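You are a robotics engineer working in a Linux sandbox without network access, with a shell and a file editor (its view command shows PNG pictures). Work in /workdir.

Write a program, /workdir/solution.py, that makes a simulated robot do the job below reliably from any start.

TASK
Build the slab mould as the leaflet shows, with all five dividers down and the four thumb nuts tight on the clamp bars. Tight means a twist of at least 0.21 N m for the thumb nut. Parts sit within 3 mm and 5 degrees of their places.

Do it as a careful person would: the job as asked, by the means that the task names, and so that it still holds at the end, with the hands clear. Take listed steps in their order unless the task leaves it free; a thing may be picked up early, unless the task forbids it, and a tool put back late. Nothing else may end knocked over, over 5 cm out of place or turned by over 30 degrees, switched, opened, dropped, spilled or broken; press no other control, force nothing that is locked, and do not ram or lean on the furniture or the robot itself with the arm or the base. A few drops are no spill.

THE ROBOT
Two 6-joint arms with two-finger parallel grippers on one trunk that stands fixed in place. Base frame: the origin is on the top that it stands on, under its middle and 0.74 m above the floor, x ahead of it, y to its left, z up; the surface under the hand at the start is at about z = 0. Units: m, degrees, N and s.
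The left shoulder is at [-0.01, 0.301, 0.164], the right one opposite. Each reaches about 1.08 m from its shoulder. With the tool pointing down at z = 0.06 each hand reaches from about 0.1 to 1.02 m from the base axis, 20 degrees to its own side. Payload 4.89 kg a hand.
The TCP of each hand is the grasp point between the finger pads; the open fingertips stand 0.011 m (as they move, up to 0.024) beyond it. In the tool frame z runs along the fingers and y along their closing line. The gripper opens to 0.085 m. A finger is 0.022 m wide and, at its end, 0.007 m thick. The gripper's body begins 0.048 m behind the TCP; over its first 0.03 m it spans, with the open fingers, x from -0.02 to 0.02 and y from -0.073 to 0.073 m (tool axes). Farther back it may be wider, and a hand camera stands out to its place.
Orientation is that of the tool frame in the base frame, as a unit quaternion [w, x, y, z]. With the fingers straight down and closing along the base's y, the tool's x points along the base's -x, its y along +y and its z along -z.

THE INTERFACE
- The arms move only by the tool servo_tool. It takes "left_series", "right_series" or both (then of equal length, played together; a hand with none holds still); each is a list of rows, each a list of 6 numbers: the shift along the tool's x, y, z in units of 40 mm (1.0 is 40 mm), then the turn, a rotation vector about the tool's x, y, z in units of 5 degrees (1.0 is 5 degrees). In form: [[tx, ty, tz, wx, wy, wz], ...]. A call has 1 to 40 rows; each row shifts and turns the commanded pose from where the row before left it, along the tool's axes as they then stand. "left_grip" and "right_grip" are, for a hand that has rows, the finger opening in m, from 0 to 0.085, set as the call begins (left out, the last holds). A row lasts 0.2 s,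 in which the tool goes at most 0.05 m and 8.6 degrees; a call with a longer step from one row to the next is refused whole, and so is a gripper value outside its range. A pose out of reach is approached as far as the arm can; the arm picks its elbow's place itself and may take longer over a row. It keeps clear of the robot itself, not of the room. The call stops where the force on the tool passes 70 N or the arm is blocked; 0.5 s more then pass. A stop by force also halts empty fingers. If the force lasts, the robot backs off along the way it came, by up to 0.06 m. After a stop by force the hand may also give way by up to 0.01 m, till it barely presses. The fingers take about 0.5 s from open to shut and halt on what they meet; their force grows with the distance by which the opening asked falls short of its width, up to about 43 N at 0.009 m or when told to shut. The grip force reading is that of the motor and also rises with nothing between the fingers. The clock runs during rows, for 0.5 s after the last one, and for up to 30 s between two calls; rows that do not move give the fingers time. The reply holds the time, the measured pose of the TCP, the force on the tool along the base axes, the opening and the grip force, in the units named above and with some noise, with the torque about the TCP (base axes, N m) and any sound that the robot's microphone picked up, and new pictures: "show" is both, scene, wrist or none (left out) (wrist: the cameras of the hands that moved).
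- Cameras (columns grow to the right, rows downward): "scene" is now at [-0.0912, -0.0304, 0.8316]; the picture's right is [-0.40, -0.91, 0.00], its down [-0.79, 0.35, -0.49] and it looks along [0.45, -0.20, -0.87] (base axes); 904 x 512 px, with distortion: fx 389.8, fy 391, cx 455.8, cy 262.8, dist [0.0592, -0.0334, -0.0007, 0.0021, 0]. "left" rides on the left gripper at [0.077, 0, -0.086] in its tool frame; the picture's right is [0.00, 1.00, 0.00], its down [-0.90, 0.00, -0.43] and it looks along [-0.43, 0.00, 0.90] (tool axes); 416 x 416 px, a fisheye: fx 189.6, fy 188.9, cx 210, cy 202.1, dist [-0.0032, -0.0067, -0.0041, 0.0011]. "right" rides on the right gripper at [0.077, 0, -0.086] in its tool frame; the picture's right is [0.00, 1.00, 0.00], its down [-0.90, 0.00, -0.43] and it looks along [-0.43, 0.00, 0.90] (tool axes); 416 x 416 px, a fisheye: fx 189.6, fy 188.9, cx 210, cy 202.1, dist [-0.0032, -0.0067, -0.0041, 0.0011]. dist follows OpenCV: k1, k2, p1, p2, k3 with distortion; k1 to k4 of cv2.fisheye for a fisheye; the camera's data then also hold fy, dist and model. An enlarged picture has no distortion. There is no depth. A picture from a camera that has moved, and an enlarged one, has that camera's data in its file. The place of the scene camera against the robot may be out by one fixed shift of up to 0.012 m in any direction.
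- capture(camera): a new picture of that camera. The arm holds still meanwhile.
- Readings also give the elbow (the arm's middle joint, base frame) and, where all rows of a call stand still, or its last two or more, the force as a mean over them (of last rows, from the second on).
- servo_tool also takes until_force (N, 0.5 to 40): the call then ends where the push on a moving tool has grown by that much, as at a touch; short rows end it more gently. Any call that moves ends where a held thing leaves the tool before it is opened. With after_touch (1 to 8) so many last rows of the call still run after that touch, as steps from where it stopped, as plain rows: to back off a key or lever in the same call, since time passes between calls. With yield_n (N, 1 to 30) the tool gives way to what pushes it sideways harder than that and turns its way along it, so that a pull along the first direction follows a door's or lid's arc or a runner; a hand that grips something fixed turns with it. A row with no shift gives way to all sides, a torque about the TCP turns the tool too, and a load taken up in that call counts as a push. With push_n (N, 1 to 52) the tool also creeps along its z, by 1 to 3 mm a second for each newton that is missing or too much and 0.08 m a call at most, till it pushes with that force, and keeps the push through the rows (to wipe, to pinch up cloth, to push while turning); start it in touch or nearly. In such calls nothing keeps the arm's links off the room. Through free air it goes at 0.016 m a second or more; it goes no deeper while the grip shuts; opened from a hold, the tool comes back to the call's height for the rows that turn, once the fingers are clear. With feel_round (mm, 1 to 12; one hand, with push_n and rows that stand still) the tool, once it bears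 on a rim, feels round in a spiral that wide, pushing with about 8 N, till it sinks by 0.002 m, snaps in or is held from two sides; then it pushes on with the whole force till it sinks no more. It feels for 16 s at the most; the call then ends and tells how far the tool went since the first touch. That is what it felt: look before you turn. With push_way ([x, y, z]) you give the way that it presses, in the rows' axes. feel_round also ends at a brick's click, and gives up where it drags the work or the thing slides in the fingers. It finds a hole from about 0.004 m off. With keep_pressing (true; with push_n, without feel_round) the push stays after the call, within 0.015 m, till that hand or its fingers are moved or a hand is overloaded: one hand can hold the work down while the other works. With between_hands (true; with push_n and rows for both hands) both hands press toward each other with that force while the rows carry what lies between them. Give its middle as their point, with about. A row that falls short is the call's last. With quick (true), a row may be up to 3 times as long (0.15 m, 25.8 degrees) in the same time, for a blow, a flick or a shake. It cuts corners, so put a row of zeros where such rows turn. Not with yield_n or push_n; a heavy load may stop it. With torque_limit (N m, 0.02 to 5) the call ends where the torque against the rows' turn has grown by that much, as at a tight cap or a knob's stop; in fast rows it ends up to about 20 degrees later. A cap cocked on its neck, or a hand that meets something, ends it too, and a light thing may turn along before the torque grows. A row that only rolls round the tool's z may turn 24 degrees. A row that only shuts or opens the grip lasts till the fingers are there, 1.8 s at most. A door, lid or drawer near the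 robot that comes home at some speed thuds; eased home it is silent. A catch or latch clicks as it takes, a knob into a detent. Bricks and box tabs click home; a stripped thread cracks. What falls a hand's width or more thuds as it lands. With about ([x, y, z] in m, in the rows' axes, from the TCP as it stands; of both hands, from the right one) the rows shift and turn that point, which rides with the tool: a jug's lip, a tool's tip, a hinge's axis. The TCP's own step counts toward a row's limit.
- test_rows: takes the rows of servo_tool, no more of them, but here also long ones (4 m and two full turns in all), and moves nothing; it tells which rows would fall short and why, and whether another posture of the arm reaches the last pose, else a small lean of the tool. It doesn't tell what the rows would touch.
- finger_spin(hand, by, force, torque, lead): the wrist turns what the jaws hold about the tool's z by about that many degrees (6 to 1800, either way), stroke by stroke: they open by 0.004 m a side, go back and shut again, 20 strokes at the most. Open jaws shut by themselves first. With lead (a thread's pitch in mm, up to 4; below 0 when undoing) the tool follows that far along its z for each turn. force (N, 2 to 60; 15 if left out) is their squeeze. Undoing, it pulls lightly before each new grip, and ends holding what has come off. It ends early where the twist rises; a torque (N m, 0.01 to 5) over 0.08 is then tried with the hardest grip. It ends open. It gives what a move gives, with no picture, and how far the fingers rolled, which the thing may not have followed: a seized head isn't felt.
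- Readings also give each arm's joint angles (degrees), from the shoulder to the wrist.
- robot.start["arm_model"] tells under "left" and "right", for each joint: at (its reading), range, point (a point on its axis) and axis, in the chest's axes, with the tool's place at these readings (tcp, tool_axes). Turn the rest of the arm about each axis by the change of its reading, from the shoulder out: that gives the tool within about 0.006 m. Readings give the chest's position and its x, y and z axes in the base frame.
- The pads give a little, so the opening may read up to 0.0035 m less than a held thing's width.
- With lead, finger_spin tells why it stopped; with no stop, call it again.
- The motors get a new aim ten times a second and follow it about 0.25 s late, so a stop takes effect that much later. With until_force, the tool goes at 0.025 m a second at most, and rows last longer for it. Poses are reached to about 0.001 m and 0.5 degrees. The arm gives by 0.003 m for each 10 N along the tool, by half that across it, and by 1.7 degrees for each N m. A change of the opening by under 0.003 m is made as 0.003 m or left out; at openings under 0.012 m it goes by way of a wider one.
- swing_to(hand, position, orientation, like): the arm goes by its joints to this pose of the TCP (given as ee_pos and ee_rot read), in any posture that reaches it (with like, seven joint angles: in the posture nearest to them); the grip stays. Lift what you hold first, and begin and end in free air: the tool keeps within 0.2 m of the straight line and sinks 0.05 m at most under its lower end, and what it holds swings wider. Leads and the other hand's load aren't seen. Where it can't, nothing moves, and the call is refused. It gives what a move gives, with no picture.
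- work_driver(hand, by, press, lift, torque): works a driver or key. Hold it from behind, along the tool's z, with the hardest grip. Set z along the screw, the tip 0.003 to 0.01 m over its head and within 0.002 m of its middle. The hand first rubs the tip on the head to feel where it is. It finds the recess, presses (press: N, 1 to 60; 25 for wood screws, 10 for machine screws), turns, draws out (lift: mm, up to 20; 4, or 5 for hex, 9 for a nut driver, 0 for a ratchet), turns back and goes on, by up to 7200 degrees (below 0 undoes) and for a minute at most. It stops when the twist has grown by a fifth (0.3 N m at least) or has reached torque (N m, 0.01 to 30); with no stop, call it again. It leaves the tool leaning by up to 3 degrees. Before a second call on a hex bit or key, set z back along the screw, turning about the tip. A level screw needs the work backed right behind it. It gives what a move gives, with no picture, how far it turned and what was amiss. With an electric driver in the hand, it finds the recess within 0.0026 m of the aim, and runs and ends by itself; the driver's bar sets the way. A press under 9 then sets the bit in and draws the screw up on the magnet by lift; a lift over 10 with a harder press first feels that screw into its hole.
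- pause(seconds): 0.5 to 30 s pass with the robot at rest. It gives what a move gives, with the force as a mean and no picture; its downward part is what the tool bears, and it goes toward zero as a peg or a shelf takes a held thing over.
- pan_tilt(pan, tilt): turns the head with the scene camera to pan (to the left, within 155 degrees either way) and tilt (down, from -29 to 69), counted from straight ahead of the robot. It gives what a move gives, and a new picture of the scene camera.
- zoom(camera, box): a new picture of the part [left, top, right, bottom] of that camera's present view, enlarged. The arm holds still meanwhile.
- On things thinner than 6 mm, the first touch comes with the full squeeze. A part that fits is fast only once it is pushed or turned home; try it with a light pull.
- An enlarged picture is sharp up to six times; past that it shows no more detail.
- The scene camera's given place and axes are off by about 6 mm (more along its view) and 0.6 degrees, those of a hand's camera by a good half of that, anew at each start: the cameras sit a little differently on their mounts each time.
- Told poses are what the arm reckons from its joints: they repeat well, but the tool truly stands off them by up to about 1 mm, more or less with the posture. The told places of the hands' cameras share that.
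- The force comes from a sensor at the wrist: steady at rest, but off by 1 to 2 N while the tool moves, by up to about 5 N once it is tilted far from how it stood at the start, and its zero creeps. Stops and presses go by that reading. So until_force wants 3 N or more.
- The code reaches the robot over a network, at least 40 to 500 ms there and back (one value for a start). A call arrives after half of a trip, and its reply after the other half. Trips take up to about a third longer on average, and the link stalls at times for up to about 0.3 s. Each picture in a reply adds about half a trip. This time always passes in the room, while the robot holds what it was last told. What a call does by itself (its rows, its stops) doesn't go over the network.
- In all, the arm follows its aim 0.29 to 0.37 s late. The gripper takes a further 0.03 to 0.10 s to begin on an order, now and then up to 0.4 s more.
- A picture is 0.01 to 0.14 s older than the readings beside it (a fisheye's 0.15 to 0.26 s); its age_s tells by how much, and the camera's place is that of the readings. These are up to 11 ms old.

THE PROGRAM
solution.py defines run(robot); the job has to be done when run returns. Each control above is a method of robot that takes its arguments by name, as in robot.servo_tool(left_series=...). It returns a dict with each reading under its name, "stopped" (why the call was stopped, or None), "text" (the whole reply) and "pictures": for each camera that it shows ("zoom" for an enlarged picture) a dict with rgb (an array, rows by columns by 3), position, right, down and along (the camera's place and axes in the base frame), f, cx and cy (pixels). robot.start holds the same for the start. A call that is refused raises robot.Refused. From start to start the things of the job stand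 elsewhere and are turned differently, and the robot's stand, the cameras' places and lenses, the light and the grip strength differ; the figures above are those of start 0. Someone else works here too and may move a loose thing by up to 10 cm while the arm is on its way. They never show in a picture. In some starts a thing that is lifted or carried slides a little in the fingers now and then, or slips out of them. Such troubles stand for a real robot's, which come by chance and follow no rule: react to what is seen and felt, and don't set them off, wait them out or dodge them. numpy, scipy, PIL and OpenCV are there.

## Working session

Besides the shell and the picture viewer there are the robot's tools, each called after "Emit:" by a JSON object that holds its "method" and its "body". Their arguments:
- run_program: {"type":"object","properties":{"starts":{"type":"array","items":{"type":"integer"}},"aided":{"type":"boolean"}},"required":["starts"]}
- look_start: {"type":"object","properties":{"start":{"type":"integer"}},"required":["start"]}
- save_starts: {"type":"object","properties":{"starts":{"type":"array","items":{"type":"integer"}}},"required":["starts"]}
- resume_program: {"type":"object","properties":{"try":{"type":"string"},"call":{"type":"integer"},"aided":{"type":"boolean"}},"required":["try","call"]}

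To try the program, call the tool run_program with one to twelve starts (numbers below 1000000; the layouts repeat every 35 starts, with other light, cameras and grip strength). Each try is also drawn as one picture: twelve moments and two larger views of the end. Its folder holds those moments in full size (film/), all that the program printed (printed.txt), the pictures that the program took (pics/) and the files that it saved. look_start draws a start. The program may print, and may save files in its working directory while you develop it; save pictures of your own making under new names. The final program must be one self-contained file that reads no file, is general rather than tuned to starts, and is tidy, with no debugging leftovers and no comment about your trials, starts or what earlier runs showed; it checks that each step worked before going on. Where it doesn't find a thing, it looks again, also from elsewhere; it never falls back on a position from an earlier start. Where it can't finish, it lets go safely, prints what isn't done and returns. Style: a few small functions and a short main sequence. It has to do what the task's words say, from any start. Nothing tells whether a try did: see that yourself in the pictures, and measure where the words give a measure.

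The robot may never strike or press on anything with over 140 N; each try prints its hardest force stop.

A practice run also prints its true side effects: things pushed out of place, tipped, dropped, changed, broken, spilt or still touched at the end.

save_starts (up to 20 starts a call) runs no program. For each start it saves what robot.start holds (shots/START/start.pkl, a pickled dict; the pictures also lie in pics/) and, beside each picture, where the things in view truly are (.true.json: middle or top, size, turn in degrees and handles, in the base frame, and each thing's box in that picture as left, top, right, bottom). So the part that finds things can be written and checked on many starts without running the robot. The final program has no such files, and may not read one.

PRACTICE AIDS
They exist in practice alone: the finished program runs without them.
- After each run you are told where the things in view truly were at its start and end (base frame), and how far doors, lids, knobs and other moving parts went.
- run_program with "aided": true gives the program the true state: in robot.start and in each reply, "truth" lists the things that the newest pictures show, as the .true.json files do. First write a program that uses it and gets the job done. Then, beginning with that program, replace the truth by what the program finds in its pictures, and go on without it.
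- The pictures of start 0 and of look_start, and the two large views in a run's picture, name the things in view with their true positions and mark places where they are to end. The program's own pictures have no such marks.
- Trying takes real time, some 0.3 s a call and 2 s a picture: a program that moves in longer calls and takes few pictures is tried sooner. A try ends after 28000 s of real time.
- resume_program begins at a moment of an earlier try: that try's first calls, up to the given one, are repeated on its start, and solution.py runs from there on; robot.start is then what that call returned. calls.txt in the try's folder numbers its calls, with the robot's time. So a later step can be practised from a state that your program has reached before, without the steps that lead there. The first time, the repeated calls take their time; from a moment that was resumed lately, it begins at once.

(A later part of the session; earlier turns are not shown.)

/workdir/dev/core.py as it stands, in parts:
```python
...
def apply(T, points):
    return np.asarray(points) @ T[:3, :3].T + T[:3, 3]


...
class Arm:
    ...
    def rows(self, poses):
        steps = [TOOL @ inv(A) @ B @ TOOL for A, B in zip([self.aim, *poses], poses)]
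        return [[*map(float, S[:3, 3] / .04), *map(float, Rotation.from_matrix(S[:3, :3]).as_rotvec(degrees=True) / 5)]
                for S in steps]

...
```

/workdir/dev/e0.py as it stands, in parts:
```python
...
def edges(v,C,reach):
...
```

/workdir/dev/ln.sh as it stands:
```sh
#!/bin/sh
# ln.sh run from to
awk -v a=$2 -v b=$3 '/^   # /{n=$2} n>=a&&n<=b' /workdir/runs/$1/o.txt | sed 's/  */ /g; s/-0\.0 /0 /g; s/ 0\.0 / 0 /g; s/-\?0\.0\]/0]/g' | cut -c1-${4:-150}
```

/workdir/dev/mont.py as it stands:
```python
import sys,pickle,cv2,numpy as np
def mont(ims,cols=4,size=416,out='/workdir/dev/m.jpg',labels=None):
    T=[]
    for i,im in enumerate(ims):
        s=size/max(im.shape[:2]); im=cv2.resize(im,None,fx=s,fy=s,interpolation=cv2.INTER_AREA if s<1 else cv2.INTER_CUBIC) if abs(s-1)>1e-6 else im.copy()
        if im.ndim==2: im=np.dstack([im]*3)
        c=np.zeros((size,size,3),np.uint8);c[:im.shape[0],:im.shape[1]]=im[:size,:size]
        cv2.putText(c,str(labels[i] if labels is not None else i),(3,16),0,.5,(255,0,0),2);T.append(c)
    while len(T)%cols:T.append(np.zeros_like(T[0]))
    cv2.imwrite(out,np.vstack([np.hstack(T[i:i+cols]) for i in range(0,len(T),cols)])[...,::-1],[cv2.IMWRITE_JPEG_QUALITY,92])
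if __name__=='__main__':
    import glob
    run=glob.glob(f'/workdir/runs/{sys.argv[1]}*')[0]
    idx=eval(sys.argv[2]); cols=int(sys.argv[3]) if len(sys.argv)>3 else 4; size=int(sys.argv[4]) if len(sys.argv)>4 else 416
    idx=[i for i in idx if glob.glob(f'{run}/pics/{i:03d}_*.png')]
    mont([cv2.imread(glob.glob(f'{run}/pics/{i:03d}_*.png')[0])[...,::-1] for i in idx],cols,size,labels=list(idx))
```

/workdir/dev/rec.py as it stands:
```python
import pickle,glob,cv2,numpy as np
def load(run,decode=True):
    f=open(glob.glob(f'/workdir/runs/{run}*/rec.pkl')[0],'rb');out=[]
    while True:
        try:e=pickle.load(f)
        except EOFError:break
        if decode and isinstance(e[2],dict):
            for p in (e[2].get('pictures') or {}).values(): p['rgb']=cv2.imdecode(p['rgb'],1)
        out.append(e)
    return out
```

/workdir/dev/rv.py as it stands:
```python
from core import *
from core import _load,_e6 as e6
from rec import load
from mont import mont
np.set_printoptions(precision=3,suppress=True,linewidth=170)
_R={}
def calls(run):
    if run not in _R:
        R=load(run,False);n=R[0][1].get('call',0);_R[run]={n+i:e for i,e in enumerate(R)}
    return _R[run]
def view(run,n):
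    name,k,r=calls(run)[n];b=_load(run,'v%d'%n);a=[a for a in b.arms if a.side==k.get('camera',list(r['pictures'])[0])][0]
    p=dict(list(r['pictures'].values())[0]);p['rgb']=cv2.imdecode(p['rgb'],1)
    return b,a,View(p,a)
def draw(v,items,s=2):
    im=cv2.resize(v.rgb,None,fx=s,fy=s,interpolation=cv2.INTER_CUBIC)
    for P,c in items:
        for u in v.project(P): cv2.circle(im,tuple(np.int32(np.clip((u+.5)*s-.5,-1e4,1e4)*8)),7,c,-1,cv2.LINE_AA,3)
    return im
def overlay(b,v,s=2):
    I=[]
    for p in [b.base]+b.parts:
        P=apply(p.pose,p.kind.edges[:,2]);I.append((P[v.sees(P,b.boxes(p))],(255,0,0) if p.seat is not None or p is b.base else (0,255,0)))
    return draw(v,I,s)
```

```bash
cd /workdir; cat > dev/th.py <<'E'
import sys,re
for run in sys.argv[1:]:
    print('#',run);n=0;rows=[]
    for l in open(f'/workdir/runs/{run}/o.txt'):
        m=re.match(r'\s+# (\d+)',l)
        if m:n=m[1]
        if l.startswith('> take'): rows.append([f"{n} {l.split()[5][:5]} "+re.search(r'hand(\[.*?\])',l)[1].replace('.0',''),[],[]])
        if 'TRUE' in l: rows[-1][1].append(' '.join(l.replace('TRUE hold','').split()))
        if l.startswith('      hold'): rows[-1][2].append(l.strip()[5:])
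    for a,t,h in rows: print(a,'T0',t[:1],'T1',t[-1:],'H',h[-1:])
E
python3 dev/th.py 026_start2 026_start12 026_start5 | sed "s/\['//g; s/'\]//g" | cut -c1-200
```

```text
# 026_start2
33 side [0 0 53 | 0 0 0] T0 [ -2. 0.2 -53.3] tilt 0 span 0 T1 [ -2.1 -0.1 -60.5] tilt 1 span 3 H [-1.1 0.4 -59.2 | -0.0 -0.7 -0.0] 0.98
57 side [0 0 53 | 180 0 0] T0 [ -0.9 -0.4 -53.1] tilt 0 span 0 T1 [ -1.3 0. -53.2] tilt 0 span 1 H [-0.7 0.5 -52.8 | -179.9 0.0 0.0] 0.97
82 end [0 0 53 | 180 0 0] T0 [ 0.1 -1.2 -53.3] tilt 1 span 0 T1 [ 1.9 0.2 -53.7] tilt 0 span -0 H [1.1 0.4 -53.2 | -179.8 0.0 0.0] 1.00
109 end [0 0 53 | 0 0 0] T0 [ 0. -0.6 -53.1] tilt 0 span 0 T1 [ 1.1 0.3 -53.5] tilt 0 span 2 H [1.1 0.2 -53.1 | -0.1 0.0 0.0] 0.96
133 long [0 0 47 | 0 0 0] T0 [ 1. -0.1 -47.2] tilt 0 span 0 T1 [ 1. -1. -46.6] tilt 0 span 2 H [1.5 0.5 -47.2 | 0.2 0.0 0.0] 0.76
167 long [0 0 47 | 0 0 0] T0 [ 0.5 -0.5 -47.4] tilt 0 span 0 T1 [ -0.7 -0.9 -46.2] tilt 0 span 1 H [1.4 0.6 -46.6 | 0.3 0.0 -0.0] 0.73
247 cross [0 0 47 | 0 0 0] T0 [ -1.2 -0.1 -47.1] tilt 0 span 0 T1 [ -1.3 -0.4 -46.3] tilt 1 span 2 H [-1.4 0.7 -47.1 | 0.3 0.0 -0.0] 0.97
286 cross [0 0 47 | 0 0 0] T0 [ -0.2 -0.4 -46.4] tilt 0 span 0 T1 [ -0.2 -0.2 -46.5] tilt 0 span 1 H [0.6 0.7 -46.4 | 0.2 0.0 0.0] 0.97
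322 cross [0 0 47 | 0 0 0] T0 [ 0.4 -0.8 -46.6] tilt 0 span 0 T1 [ -0.6 0.2 -55.8] tilt 2 span 6 H [1.6 0.6 -46.6 | 0.2 0.0 0.0] 0.73
366 clamp [0 0 27.5 | 0 0 0] T0 [ -0.1 -1.3 -26.7] tilt 0 span 0 T1 [ 0.5 -0.1 -28.7] tilt 0 span 1 H [1.0 0.9 -26.6 | 0.4 0.0 0.0] 0.65
400 clamp [-6.9 0 29.6 | 0 -24 0] T0 [ -3.3 -0.2 -31.7] tilt 0 span 0 T1 [ -2.4 0. -32.1] tilt 0 span 1 H [-7.3 0.2 -30.4 | -0.2 24.0 -0.1] 0.62
432 thumb [0 0 29 | 45 0 0] T0 [ 1.2 0.4 -29.7] tilt 0 span 0 T1 [ 1.3 -0.5 -30.1] tilt 1 span 0 H [0.7 0.5 -30.2 | 0.0 0.0 0.0] 1.00
462 thumb [0 0 29 | 45 0 0] T0 [ 0.4 -0.3 -28.8] tilt 1 span 0 T1 [ 1.1 -1.1 -29.4] tilt 1 span 1 H [0.6 0.5 -29.3 | 0.0 0.0 -0.0] 1.00
492 thumb [0 0 29 | 0 0 0] T0 [ 1. -0.6 -28.6] tilt 1 span 1 T1 [ 0.5 -0.9 -28.7] tilt 1 span 1 H [1.2 0.6 -29.2 | -0.0 0.0 -0.0] 0.57
521 thumb [0 0 29 | -45 0 0] T0 [ -0.2 -0.1 -28.5] tilt 0 span 0 T1 [ -0.7 -0.6 -29.2] tilt 0 span 0 H [-0.5 0.5 -28.8 | 0.0 0.0 0.0] 0.52
# 026_start12
34 side [0 0 53 | 180 0 0] T0 [ -2.5 1.6 -53.3] tilt 0 span 0 T1 [ -1.1 1.4 -52.2] tilt 1 span 3 H [0.6 0.4 -53.2 | -179.7 0.0 0.0] 0.95
59 thumb [0 0 29 | -30 0 0] T0 [ -0.6 0.5 -28.4] tilt 1 span 0 T1 [ -0.6 0.5 -28.4] tilt 1 span 0 H []
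87 side [0 0 53 | 0 0 0] T0 [ 1.1 -1.5 -53. ] tilt 0 span 0 T1 [ 1.1 -1.5 -53. ] tilt 0 span 0 H []
# 026_start5
35 side [0 0 53 | 180 0 0] T0 [ 0.8 0.9 -53.9] tilt 0 span 0 T1 [ 0.7 -0.2 -59.4] tilt 0 span 1 H [-0.3 0.1 -60.0 | 180.0 -0.2 -0.0] 0.97
62 thumb [0 0 29 | 0 0 0] T0 [ -0.6 -0.3 -29.1] tilt 1 span 1 T1 [ -0.6 -0.3 -29.1] tilt 1 span 1 H []
89 side [0 0 53 | 0 0 0] T0 [ 0.1 -0.3 -52.7] tilt 0 span 0 T1 [ -0.1 0.4 -52.3] tilt 0 span -0 H [-1.0 0.1 -52.7 | 0.0 0.0 0.0] 0.96
161 end [0 0 53 | 180 0 0] T0 [ -0.8 0.9 -53.3] tilt 0 span 0 T1 [ -0. -0.1 -48.8] tilt 0 span 0 H [-1.7 -0.0 -49.5 | 179.8 0.0 0.0] 0.97
222 end [0 0 53 | 0 0 0] T0 [ 0.2 0.4 -53.5] tilt 0 span 0 T1 [ -0.1 -0.1 -56.2] tilt 0 span 1 H [0.2 0.2 -53.4 | -0.2 0.0 0.0] 0.76
246 long [0 0 47 | 0 0 0] T0 [ 0.3 -0.3 -46.8] tilt 0 span 0 T1 [ 0.1 -0.1 -46.8] tilt 0 span 2 H [0.4 0.9 -46.8 | 0.3 0.0 0.0] 0.72
282 long [0 0 47 | 0 0 0] T0 [ 1.1 -0.6 -46.9] tilt 0 span 0 T1 [ 1.3 1. -47.3] tilt 0 span 0 H [1.9 1.0 -46.8 | 0.4 0.0 0.0] 0.67
320 cross [0 0 47 | 0 0 0] T0 [ 0.2 0.1 -47.7] tilt 0 span 0 T1 [ 0.2 -0.7 -47.7] tilt 0 span 0 H [0.3 0.1 -47.7 | -0.1 0.0 -0.0] 1.00
356 cross [0 0 47 | 0 0 0] T0 [ 0.4 -0.9 -47.3] tilt 0 span 0 T1 [ 0. -0.6 -46.8] tilt 0 span 1 H [0.4 0.2 -47.3 | -0.0 0.0 0.0] 1.00
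390 cross [0 0 47 | 0 0 0] T0 [ -0.6 -0.7 -47.9] tilt 0 span 0 T1 [ -0.5 -0. -47.8] tilt 0 span 1 H [0.2 0.2 -47.9 | -0.0 0.0 -0.0] 1.00
424 clamp [0 0 27.5 | 0 0 0] T0 [ 0.1 -0.5 -27.8] tilt 0 span 0 T1 [ 0.6 0.4 -27.9] tilt 0 span 1 H [0.3 0.3 -27.7 | 0.0 0.0 0.0] 0.98
454 clamp [0 0 27.5 | 0 0 0] T0 [ 0.2 -0.7 -27.5] tilt 0 span 0 T1 [ 0.4 -1. -27. ] tilt 0 span 1 H [-0.0 0.3 -27.5 | 0.2 0.0 0.0] 0.96
483 thumb [0 0 29 | -30 0 0] T0 [ 0.5 -0. -28.9] tilt 1 span 0 T1 [ -0.2 -0.4 -29.3] tilt 1 span 1 H [-0.1 0.1 -29.4 | 0.0 0.0 0.0] 0.41
515 thumb [0 0 29 | -45 0 0] T0 [ -0.5 0.3 -28.1] tilt 1 span 0 T1 [ -0.5 0.3 -28.1] tilt 1 span 0 H []
524 thumb [0 0 29 | -45 0 0] T0 [ -0.1 -0.1 -28. ] tilt 0 span 0 T1 [ 0.3 0. -28.7] tilt 0 span 0 H [0.8 0.4 -28.6 | -0.0 0.0 -0.0] 1.00
552 thumb [0 0 29 | -45 0 0] T0 [ 0.1 -0.2 -27.8] tilt 2 span 1 T1 [ 1.8 -0.2 -24.4] tilt 0 span 0 H [5.4 0.4 -28.2 | 0.0 0.0 0.0] 1.00
581 thumb [-3.1 -1.8 30.4 | 30 -12 0] T0 [ -1.1 -0.7 -31.5] tilt 0 span 0 T1 [ -1.1 -0.7 -31.5] tilt 0 span 0 H []
596 thumb [0 0 29 | -45 0 0] T0 [ 0.1 -0.2 -28.5] tilt 0 span 0 T1 [ 0. 0.3 -28.3] tilt 0 span 0 H [0.7 0.3 -28.8 | -0.0 0.0 -0.0] 0.97
```

```bash
cd /workdir; dev/ln.sh 026_start12 88 99 150; echo; dev/ln.sh 026_start5 518 523 150; echo;  dev/ln.sh 026_start5 555 579 190 | grep -v mould
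```

```text
 # 88 t191 R 2 grip=0.04 [241.3 133.3 93.0 | -170.1 -0.3 -0.1] F -0.3 -0.1 0.2 M 0 -0.04 0.01 w39.6 
 # 89 t194 R 1 until_force=6 [241.3 133.7 53.0 | -170.1 -0.3 -0.1] F 0.5 0 0.0 M -0.01 0.07 0 w39.6 
 # 90 t195 R 1 LOOK [241.3 133.8 53.1 | -170.1 -0.2 -0.1] F 0.44 -0.22 0.29 M 0.04 0.1 -0.01 w39.6 
 confirm side board[241.9 133.1 0 | -170.0 0 0] 0.99
 # 91 t197 R 1 grip=0.0 [241.4 133.7 53.1 | -170.1 -0.2 -0.1] F 0.27 -0.21 0.46 M -0.04 0.1 -0.02 w26.1 
 # 92 t198 R 1 LOOK [241.4 133.7 53.0 | -170.1 -0.1 -0.1] F 0.03 -0.64 0.98 M 0.03 -0.24 -0.03 w26.1 
 TRUE hold [ 1.1 -1.5 -53. ] tilt 0 span 0
 # 93 t202 R 2 until_force=12 [241.4 132.6 138.1 | -170.1 -0.3 -0.1] F -0.7 0 -2.8 M -0.02 -0.07 -0.03 w26.1 
> build_in plan 0.7 slot0 turn0 grip 0.4 right side board[241.9 133.1 0 | -170.0 0 0] hand[0.0 0 53.0 | 0 0.0 0] o40
 # 94 t204 L 2 [424.4 210.4 379.1 | -9.9 0.2 -0.1] F -0.1 -0.6 -0.7 M 0.07 -0.03 0 w60.0 
 # 95 t205 R 26 [256.1 79.0 180.7 | 158.6 -0.3 -0.4] F -0.3 -0.3 1.0 M 0.02 -0.02 -0.01 w0.0 STOP the held thing left the tool EXTRA {'heard': 'thud'}
!! TROUBLE the right arm was stopped on its way (stopped in row 6 (right hand): the held thing left the tool; the commanded pose is now the measured o
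> back_off
===== side board call 95 t 205.4 cpu 29
> inspect grip 0.4 right side board[241.9 133.1 0 | -170.0 0 0] hand[0.0 0 53.0 | 0 0.0 0] o40
 # 96 t207 R 5 grip=0.06 [242.3 133.0 137.4 | -170.0 -0.2 0.1] F -0.5 -0.1 -0.6 M 0 -0.07 0 w60.3 
 # 97 t208 R 1 LOOK [242.4 133.0 137.6 | -170.0 -0.2 0] F -0.38 -0.31 -0.26 M 0.05 -0.05 0 w60.3 
 confirm end board[336.6 280.2 0 | 4.5 0 0] 1.00
 # 98 t211 R 4 grip=0.085 [242.4 133.1 272.8 | -170.0 -0.1 -0.1] F -0.3 -0.9 -0.6 M 0.1 -0.05 -0.01 w85.2 
 # 99 t212 R 1 LOOK [242.4 133.1 272.6 | -170.0 -0.2 0] F -0.38 -0.93 -0.56 M 0.1 -0.11 -0.01 w85.2 
!! TROUBLE a side board is not where it was seen
> back_off
===== side board call 99 t 211.7 cpu 30
> look_round

 # 518 t1044 R 1 LOOK [549.1 -680.6 28.6 | -45.0 0 0.1] F -1.01 -0.99 0.62 M 0.14 -0.1 0 w44.0 
 confirm thumb nut[549.6 -680.4 0 | 0 0 0] 0.97
 # 519 t1045 R 1 grip=0.0 [549.1 -680.6 28.6 | -45.0 0 0.1] F -1.02 -1.02 0.64 M 0.17 -0.14 0.01 w30.0 
 # 520 t1046 R 1 LOOK [549.1 -680.6 28.6 | -45.0 0 0.1] F -0.97 -1.03 0.6 M 0.19 -0.14 0 w30.0 
 TRUE hold [ -0.5 0.3 -28.1] tilt 1 span 0
 # 521 t1051 R 2 until_force=12 [549.1 -680.6 113.7 | -45.0 0 0.1] F -0.6 0.6 0.1 M -0.08 -0.09 -0.01 w0.0 STOP the held thing left the tool 
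!! TROUBLE the right arm was stopped on its way (stopped in row 2 (right hand): the held thing left the tool; the commanded pose is now the measured o
> back_off
 # 522 t1053 R 1 until_force=15 [548.8 -680.5 149.5 | -45.0 0 0.1] F -0.6 0.5 -0.6 M -0.07 -0.07 -0.01 w0.0 
===== thumb nut call 522 t 1053.2 cpu 59
> inspect grip 0.1 right thumb nut[549.6 -680.4 0 | 0 0 0] hand[0.0 0 29.0 | -45.0 0 0] o44
 # 523 t1055 R 2 grip=0.06 [549.7 -680.0 114.4 | -45.0 0 0.1] F -0.4 0.1 0.5 M 0.01 -0.08 0 w60.0 

 # 555 t1264 R 1 LOOK [450.1 -598.8 28.2 | -45.0 0.1 0.1] F -1.03 -0.47 0.51 M 0.14 -0.12 0.01 w44.4 
 confirm thumb nut[450.9 -599.6 0 | 0 0 0] 1.00
 # 556 t1266 R 1 grip=0.0 [450.1 -598.8 28.3 | -45.0 0.1 0] F -0.97 -0.43 0.62 M 0.12 -0.09 0 w30.0 
 # 557 t1267 R 1 LOOK [450.1 -598.8 28.3 | -45.0 0.1 0] F -1.01 -0.44 0.64 M 0.11 -0.16 0 w30.0 
 TRUE hold [ 0.1 -0.2 -27.8] tilt 2 span 1
 # 558 t1271 R 2 until_force=12 [449.9 -598.3 112.9 | -45.0 0.1 0.1] F -0.4 0.4 -0.2 M -0.03 -0.06 0.01 w30.0 
> build_in plan 0.6 slot1 turn100 grip 0.1 right thumb nut[450.9 -599.6 0 | 0 0 0] hand[0.0 0 29.0 | -45.0 0 0] o44
 # 559 t1272 L 2 [328.8 98.9 379.7 | -29.7 -0.1 -0.1] F 0.4 -0.3 0.8 M 0 0.04 -0.03 w59.6 
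 # 560 t1277 R 16 [251.6 -51.5 153.4 | 51.8 -0.3 0.1] F -0.3 0 0.6 M 0.02 -0.08 0.03 w27.6 
 # 561 t1278 R 1 [283.1 -76.6 132.1 | 51.7 -0.2 0.1] F -0.5 0.2 0.4 M -0.03 -0.09 0 w28.0 
 # 562 t1279 R 1 LOOK [283.0 -76.4 132.2 | 51.7 -0.3 0] F -0.61 0.09 0.3 M 0.01 -0.04 0 w28.0 
 hold [3.0 0.1 -28.2 | 0 0 0] 1.00
 TRUE hold [ 1.6 0.1 -27.7] tilt 1 span 1
 err [1.6 -39.8 7.0 | -0.2 -0.2 0]
 # 563 t1280 R 1 [250.1 -52.6 124.8 | 51.8 -0.3 0] F 0.2 0.5 0.3 M -0.03 0.01 0.02 w27.6 
 # 564 t1281 R 1 LOOK [250.3 -52.7 124.9 | 51.7 -0.3 0] F 0.45 0.39 0.19 M -0.03 0.06 0.01 w27.6 
 hold [5.4 0.3 -28.2 | 0 0.0 0] 1.00
 TRUE hold [ 1.7 0.5 -24.4] tilt 0 span 1
 err [2.5 0.8 -0.3 | -0.2 -0.2 0]
 # 565 t1282 R 1 [248.7 -55.3 124.9 | 51.7 -0.3 0] F 0.6 0.4 -0.1 M -0.02 0.08 0.01 w27.6 
 # 566 t1283 R 1 LOOK [248.7 -55.3 124.9 | 51.7 -0.3 0] F 0.4 0.47 -0.05 M -0.04 0.07 0.01 w27.6 
 hold [5.4 0.4 -28.2 | 0 0.0 0] 1.00
 TRUE hold [ 1.8 -0.2 -24.4] tilt 0 span 0
 err [-0.6 0.5 -0.3 | -0.2 -0.2 0]
 # 567 t1285 R 1 until_force=4 [249.0 -55.0 116.5 | 51.7 -0.3 0] F 0 0.0 0.8 M 0.05 -0.06 0.01 w27.6 STOP touch 
 # 568 t1286 R 1 LOOK [248.9 -55.0 116.5 | 51.7 -0.3 0] F -0.1 -0.09 0.02 M 0.06 -0.07 0.01 w27.6 
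 # 569 t1288 R 5 push_n=8 [249.0 -54.9 116.4 | 51.7 -0.4 0] F -1.74 -1.88 7.31 M 0.08 -0.06 0.02 w27.6 
 # 570 t1290 R 1 grip=0.044 [249.1 -54.9 116.5 | 51.7 -0.3 0] F -0.22 -0.21 -0.28 M 0.05 -0.01 0.02 w44.4 
 # 571 t1291 R 1 LOOK [249.1 -54.9 116.5 | 51.7 -0.3 0] F -0.28 -0.24 -0.46 M 0.03 -0.06 0.02 w44.4 
 # 572 t1292 R 1 [249.1 -54.9 116.5 | 51.7 -0.3 0] F -0.2 -0.2 -0.3 M 0.05 -0.06 0.02 w44.4 
 # 573 t1311 R 0 by=1800 lead=1.25 torque=0.3 [249.5 -54.4 115.7 | 71.7 0.6 0.1] F -0.23 -0.7 4.47 M 0.01 -0.04 0.01 w0.0 STOP the grip shut on nothing EXTRA {'fingers rolled': 160.0, 'strok
tight False
 # 574 t1312 R 1 [249.4 -54.5 150.5 | 71.7 0.6 0] F -0.7 0.4 -0.2 M -0.04 -0.09 -0.01 w0.0 
 # 575 t1314 R 3 grip=0.0 [246.8 -52.9 150.8 | 71.7 0.6 0.1] F -0.34 -0.05 0.09 M 0.03 -0.04 0 w0.0 
 # 576 t1316 R 1 until_force=8 [246.1 -53.5 115.6 | 71.7 0.6 0] F -2.3 -0.6 5.3 M -0.11 -0.1 0.01 w0.0 
 # 577 t1317 R 1 [246.1 -53.5 115.6 | 71.7 0.6 0] F -2.3 -0.58 5.11 M -0.05 -0.09 0.01 w0.0 
excess -4.5
 # 578 t1318 R 3 grip=0.06 [246.7 -52.7 179.3 | 71.7 0.6 0] F -0.1 -0.1 -0.4 M 0.04 -0.03 0 w60.4 
 # 579 t1319 R 1 LOOK [246.7 -52.7 179.1 | 71.7 0.6 0] F -0.4 -0.22 -0.62 M 0.05 -0.07 0 w60.4 
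===== thumb nut call 579 t 1319.3 cpu 60
> move_aside thumb nut[614.1 -608.4 0 | 0 0.0 0]
> inspect grip 0.8 right thumb nut[614.1 -608.4 0 | 0 0.0 0] hand[-3.1 -1.8 30.4 | 30.0 -12.0 0] o44
```

```bash
cd /workdir; dev/ln.sh 026_start5 166 195 150 | grep -v "^ confirm"; echo; dev/ln.sh 026_start2 178 210 150 | grep -v zoom
```

```text
 # 166 t328 R 1 LOOK [134.9 78.4 53.3 | 15.7 -0.1 -0.1] F -0.07 0.7 0.7 M -0.09 -0.01 0.02 w12.0 
 TRUE hold [ -0.8 0.9 -53.3] tilt 0 span 0
 # 167 t333 R 2 until_force=12 [134.8 77.7 137.4 | 15.7 -0.1 -0.1] F 0.3 0 -0.7 M 0 0.03 -0.02 w12.0 
> build_in plan 0.4 slot0 turn0 grip 0.2 right end board[134.6 77.9 0 | -164.2 0 0] hand[0.0 0 53.0 | 180.0 0 0] o26
 # 168 t335 R 6 [178.0 -116.2 177.3 | 42.7 0 0.1] F -0.3 0.6 -0.7 M -0.09 -0.05 0 w12.0 
 # 169 t336 R 1 [204.7 -145.5 156.7 | 42.8 0.1 0] F -1.1 0.7 0 M -0.09 -0.16 -0.04 w12.0 
 # 170 t337 R 1 LOOK [204.8 -145.7 156.7 | 42.7 0.1 0] F -1.34 0.69 -0.01 M -0.11 -0.16 -0.03 w12.0 
 hold [-1.0 0.1 -53.2 | -179.9 0 0] 0.65
 TRUE hold [ -0.7 0.3 -52.7] tilt 0 span 0
 mould 0.97 [261.5 -207.0 0 | -47.3 0 0] s0(-1.5 0 -0.2) s1(0.4 -0.2 0.0)
 err [1.3 40.3 32.5 | 0.5 -0.1 0]
 # 171 t338 R 2 [178.7 -114.8 123.8 | 42.1 -0.3 0.1] F 0 -0.2 -0.3 M 0.06 -0.02 0.01 w12.0 
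 # 172 t339 R 1 LOOK [178.8 -114.8 123.8 | 42.1 -0.3 0.1] F 0.11 -0.25 -0.13 M 0.07 0 0.01 w12.0 
 hold [-0.7 0.1 -53.2 | 180.0 0 0] 1.00
 TRUE hold [ -0.9 0.3 -52.8] tilt 0 span 0
 err [-0.9 0 -0.4 | -0.2 0.3 -0.1]
 # 173 t340 R 1 [178.8 -114.7 123.6 | 42.1 0.3 0] F 0 0.0 0.5 M 0.01 -0.02 0.02 w12.0 
 # 174 t342 R 1 LOOK [178.8 -114.7 123.6 | 42.1 0.3 0] F -0.13 -0.04 0.08 M 0.04 -0.02 0.01 w12.0 
 hold [-0.6 0 -53.2 | 179.9 0 0] 1.00
 TRUE hold [ -0.7 0.3 -52.6] tilt 0 span 1
 err [-0.5 0.1 -0.6 | -0.3 -0.2 0]
 # 175 t343 R 1 until_force=6 [178.8 -114.5 117.3 | 42.1 -0.4 0] F -1.3 -1.2 4.6 M 0.17 -0.19 0 w12.0 
 # 176 t344 R 1 LOOK [178.9 -114.4 117.2 | 42.1 -0.4 0] F -1.24 -0.97 4.72 M 0.19 -0.18 0 w12.0 
 # 177 t349 R 20 [179.6 -114.5 114.5 | 41.8 -0.3 -0.2] F 1.4 -0.4 3.0 M 0.07 -0.19 -0.11 w12.0 
 # 178 t350 R 1 until_force=6 [179.5 -114.5 114.5 | 41.9 -0.3 -0.1] F 1.0 -0.5 2.7 M 0.11 -0.22 -0.09 w12.0 
 # 179 t351 R 1 LOOK [179.5 -114.5 114.5 | 41.9 -0.3 -0.1] F 1.01 -0.33 3.0 M 0.1 -0.2 -0.08 w12.0 
 # 180 t356 R 20 [179.3 -114.5 112.2 | 41.9 -0.3 -0.1] F 1.1 0.7 1.8 M 0.06 -0.23 -0.07 w12.0 
 # 181 t357 R 1 until_force=6 [179.2 -114.6 115.0 | 42.1 0.3 0] F -0.4 0.5 -0.7 M -0.07 -0.05 0 w12.0 
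 # 182 t358 R 1 LOOK [179.1 -114.7 114.7 | 42.1 0.2 0.1] F -0.51 0.2 -0.63 M 0 -0.05 0 w12.0 
 # 183 t360 R 2 until_force=7 [178.9 -114.7 109.8 | 42.1 0 -0.3] F -0.1 0.2 -1.2 M -0.01 -0.02 0.02 w12.0 STOP touch 
 # 184 t361 R 1 LOOK [178.9 -114.7 109.5 | 42.1 0 -0.1] F -0.27 0.04 -1.51 M 0.01 -0.08 0 w12.0 
 # 185 t366 R 20 [178.8 -114.9 106.9 | 42.1 0 -0.3] F 0.8 0.7 -0.2 M -0.07 0.11 -0.01 w12.0 
 # 186 t367 R 1 until_force=7 [179.0 -114.7 104.2 | 42.1 -0.1 -0.3] F -0.7 0.4 -0.7 M -0.03 -0.09 0 w12.0 STOP touch 
 # 187 t368 R 1 LOOK [179.0 -114.7 103.8 | 42.1 0.4 0] F -0.55 0.31 -0.8 M -0.02 0.01 -0.02 w12.0 
 # 188 t373 R 20 [179.2 -114.3 102.8 | 42.1 0.4 -0.1] F 0.1 0.3 -0.3 M -0.01 0 -0.01 w12.0 
 # 189 t375 R 1 until_force=12 [178.8 -114.9 91.6 | 42.1 0 -0.1] F 0.8 0.4 1.0 M -0.03 0.11 0.01 w12.0 STOP touch 
 # 190 t376 R 1 LOOK [178.8 -114.9 91.6 | 42.1 0 -0.1] F 0.5 0.13 0.88 M -0.04 0.15 0.02 w12.0 
 # 191 t381 R 20 [179.2 -115.1 91.6 | 41.9 0.1 -0.1] F -0.5 -0.8 4.6 M 0.05 0.03 -0.02 w12.0 
 # 192 t382 R 1 until_force=18 [179.2 -115.1 91.5 | 42.1 0 -0.1] F 0.5 -0.4 1.1 M 0.1 0.06 -0.01 w12.0 STOP touch 
 # 193 t383 R 1 LOOK [179.2 -115.1 91.5 | 42.1 0 -0.1] F 0.22 -0.31 1.18 M 0.01 0.05 -0.01 w12.0 
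 # 194 t388 R 20 [179.3 -115.1 91.5 | 41.9 0 -0.1] F -1.3 -1.6 6.2 M 0.12 -0.01 -0.06 w12.0 
!! TROUBLE a end board does not go down
> back_off
 # 195 t392 R 2 until_force=15 [178.6 -115.0 175.9 | 42.1 0.4 -0.2] F -0.5 -0.2 -0.8 M 0.05 -0.07 -0.01 w12.0 
===== end board call 195 t 392.3 cpu 44
> square_up grip 0.2 right end board[178.2 -115.3 70.4 | -137.9 -0.2 0] hand[0.0 0 53.0 | 180.0 0 0] o26

 # 178 t359 R 2 until_force=12 [319.5 -286.4 138.0 | 2.9 0 -0.1] F -0.4 0.4 -0.9 M -0.05 -0.07 0 w2.9 
> build_in plan 0.7 slot1 turn180 grip 0.5 right long divider[320.6 -286.4 6.0 | 3.2 0 0] hand[0.0 0 47.0 | 0 0.0 0] o17
 # 179 t363 R 13 [333.1 -46.7 173.0 | 94.6 -0.2 0] F 0.5 -0.2 -0.5 M 0.03 0.06 0 w2.9 
 # 180 t364 R 1 [293.4 -49.5 152.5 | 94.6 -0.1 -0.1] F -0.1 0.2 -0.4 M -0.03 -0.02 0.02 w2.9 
 # 181 t365 R 1 LOOK [293.4 -49.6 152.6 | 94.6 -0.1 -0.1] F 0.08 0.22 -0.15 M -0.04 -0.03 0.02 w2.9 
 hold [1.3 0.5 -47.4 | 0.1 0 0] 0.69
 TRUE hold [ -0.5 -0.5 -47.6] tilt 0 span 0
 mould 0.97 [304.3 -47.8 0 | -85.1 0 0] s0(0.0 -0.1 0.2) s1(-0.1 0.4 0.0) l0(0 0 -0.1) e1(1.2 0.9 0.2) e0(0.6 1.0 -0.3)
 err [1.0 39.7 34.2 | -0.5 -0.2 -0.1]
 # 182 t367 R 2 [332.6 -47.5 118.1 | 95.2 0.2 0.1] F 0.2 0.4 -0.4 M -0.05 0.02 0.01 w2.9 
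 # 183 t368 R 1 LOOK [332.5 -47.5 118.1 | 95.2 0.2 0.1] F -0.01 0.27 -0.31 M -0.05 -0.03 0 w2.9 
 hold [0.7 0.6 -47.4 | 0.3 0 0] 0.72
 TRUE hold [ -0.4 -0.5 -47.1] tilt 1 span 2
 err [-1.5 0.8 -0.3 | 0.1 0.2 0.1]
 # 184 t369 R 1 [333.4 -45.5 117.7 | 95.2 0.2 0.1] F -0.3 0.2 -0.3 M -0.02 -0.05 0 w2.9 
 # 185 t371 R 1 LOOK [333.4 -45.4 117.8 | 95.2 0.2 0.1] F -0.37 0.19 -0.19 M -0.04 -0.05 -0.01 w2.9 
 hold [-5.4 0.6 -47.4 | 0.3 0 0] 0.74
 TRUE hold [ 0.4 -0.7 -46.8] tilt 1 span 2
 err [-5.6 -0.2 -0.6 | 0.1 0.2 0.1]
 # 186 t372 R 1 [333.1 -39.5 118.9 | 95.2 0.2 0.1] F 0.1 0.1 -1.1 M -0.02 -0.01 0 w2.9 
 # 187 t373 R 1 LOOK [333.2 -39.6 118.8 | 95.2 0.2 0.1] F 0.03 -0.12 -0.99 M 0.01 -0.04 0 w2.9 
 hold [-5.1 0.6 -47.4 | 0.3 0 0] 0.71
 TRUE hold [ -0.4 -0.8 -46.8] tilt 1 span 2
 # 188 t375 R 1 LOOK [333.2 -39.6 118.8 | 95.2 0.2 0.1] F 0.02 -0.09 -1.0 M 0.01 -0.02 0.01 w2.9 
 # 193 t378 R 1 until_force=6 [333.1 -39.5 111.1 | 95.2 -0.4 0.1] F -0.1 -0.9 3.0 M 0.32 0.02 0.03 w2.9 
 # 194 t380 R 1 LOOK [333.1 -39.4 110.9 | 95.2 -0.3 0] F 0.07 -0.7 2.87 M 0.31 0.06 0.03 w2.9 
 # 195 t385 R 20 [333.1 -40.0 108.0 | 95.1 -0.2 0] F 0.1 0.1 2.2 M 0.29 -0.06 -0.06 w2.9 
 # 196 t386 R 1 until_force=6 [332.6 -40.0 109.2 | 95.2 0.2 0.1] F -0.3 0.1 -0.2 M 0.04 -0.05 0 w2.9 
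 # 197 t387 R 1 LOOK [332.7 -40.0 109.2 | 95.2 0.2 0.1] F -0.2 0.1 -0.33 M -0.02 -0.04 -0.01 w2.9 
 # 198 t390 R 2 until_force=7 [333.3 -40.2 88.2 | 95.2 -0.1 0.2] F 0.1 -0.8 1.8 M 0.23 0.01 0.01 w2.9 STOP touch 
 # 199 t391 R 1 LOOK [333.3 -40.1 88.4 | 95.2 0 0.2] F 0.05 -0.55 1.67 M 0.17 -0.01 0 w2.9 
 # 200 t396 R 20 [334.1 -39.9 88.1 | 95.2 0 0] F 1.1 -1.5 4.9 M 0.15 -0.06 0.01 w2.9 
 # 201 t398 R 1 until_force=7 [334.0 -39.9 88.2 | 95.3 0.2 0.2] F 0.3 -0.5 1.0 M 0.13 0.01 -0.01 w2.9 STOP touch 
 # 202 t399 R 1 LOOK [332.8 -39.6 88.4 | 95.1 0.1 0.2] F 0.15 -0.33 0.4 M 0.08 0.02 -0.02 w2.9 
 # 203 t404 R 20 [333.8 -39.8 88.1 | 95.2 0.2 0.1] F 1.1 -1.7 5.3 M 0.14 -0.01 0 w2.9 
 # 204 t405 R 1 until_force=12 [333.2 -39.6 88.3 | 95.1 0.2 0.2] F 0.5 -0.4 1.3 M 0.13 0.01 -0.05 w2.9 STOP touch 
 # 205 t406 R 1 LOOK [333.4 -39.6 88.5 | 95.2 0.3 0.3] F -0.05 0.19 0.52 M 0.09 0.05 0.01 w2.9 
 # 206 t412 R 20 [333.9 -40.4 87.4 | 95.1 0.6 0.1] F 1.0 -1.4 5.7 M -0.04 -0.06 -0.04 w2.9 
 # 207 t413 R 1 until_force=18 [333.4 -40.1 87.4 | 95.1 0.6 0] F 0.3 -0.5 1.9 M 0.06 -0.07 -0.01 w2.9 STOP touch 
 # 208 t414 R 1 LOOK [333.0 -40.1 87.7 | 95.1 0.6 0.1] F 0.09 -0.46 1.28 M 0.02 0 -0.01 w2.9 
 # 209 t420 R 20 [333.9 -40.2 87.5 | 95.1 0.7 -0.1] F 1.4 -1.8 4.7 M 0.01 -0.04 -0.02 w2.9 
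!! TROUBLE a long divider does not go down
> back_off
 # 210 t424 R 2 until_force=15 [332.8 -39.7 169.9 | 95.1 0.6 0.1] F 0 0.1 -0.7 M -0.01 -0.01 0.01 w2.9 
===== long divider call 210 t 424.1 cpu 30
> square_up grip 0.5 right long divider[333.1 -44.9 71.4 | 95.4 0.2 0] hand[0.0 0 47.0 | 0 0.0 0] o17
```

```bash
cd /workdir/dev; grep -h zoom ../runs/026_start2/o.txt | awk '{printf $2" "}'; cat > z0.py <<'E'
from rv import *
import sys
ims=[]
for a in sys.argv[1:]:
    if '_' in a: run=a;continue
    for n in range(int(a),int(a)+4):
        b,arm,v=view(run,n);P=apply(v.hand@arm.hold,arm.held.kind.edges[:,2]);im=draw(v,[(P,(255,0,0))],1);im=cv2.resize(im,(380,380))
        cv2.putText(im,'%d f%.0f'%(n,v.lens['f']),(5,20),0,.6,(255,255,0),2);ims.append(im)
cv2.imwrite('m.jpg',np.vstack([np.hstack(ims[i:i+4]) for i in range(0,len(ims),4)])[...,::-1])
E
python3 z0.py 026_start2 174 189 $(grep -h zoom ../runs/026_start2/o.txt | awk '$2>330{print $2}' | sed -n 3p)
```

```text
140 141 142 143 151 152 153 154 174 175 176 177 189 190 191 192 217 218 219 220 228 229 230 231 254 255 256 257 267 268 269 270 293 294 295 296 306 307 308 309 329 330 331 332 344 345 346 347 
```

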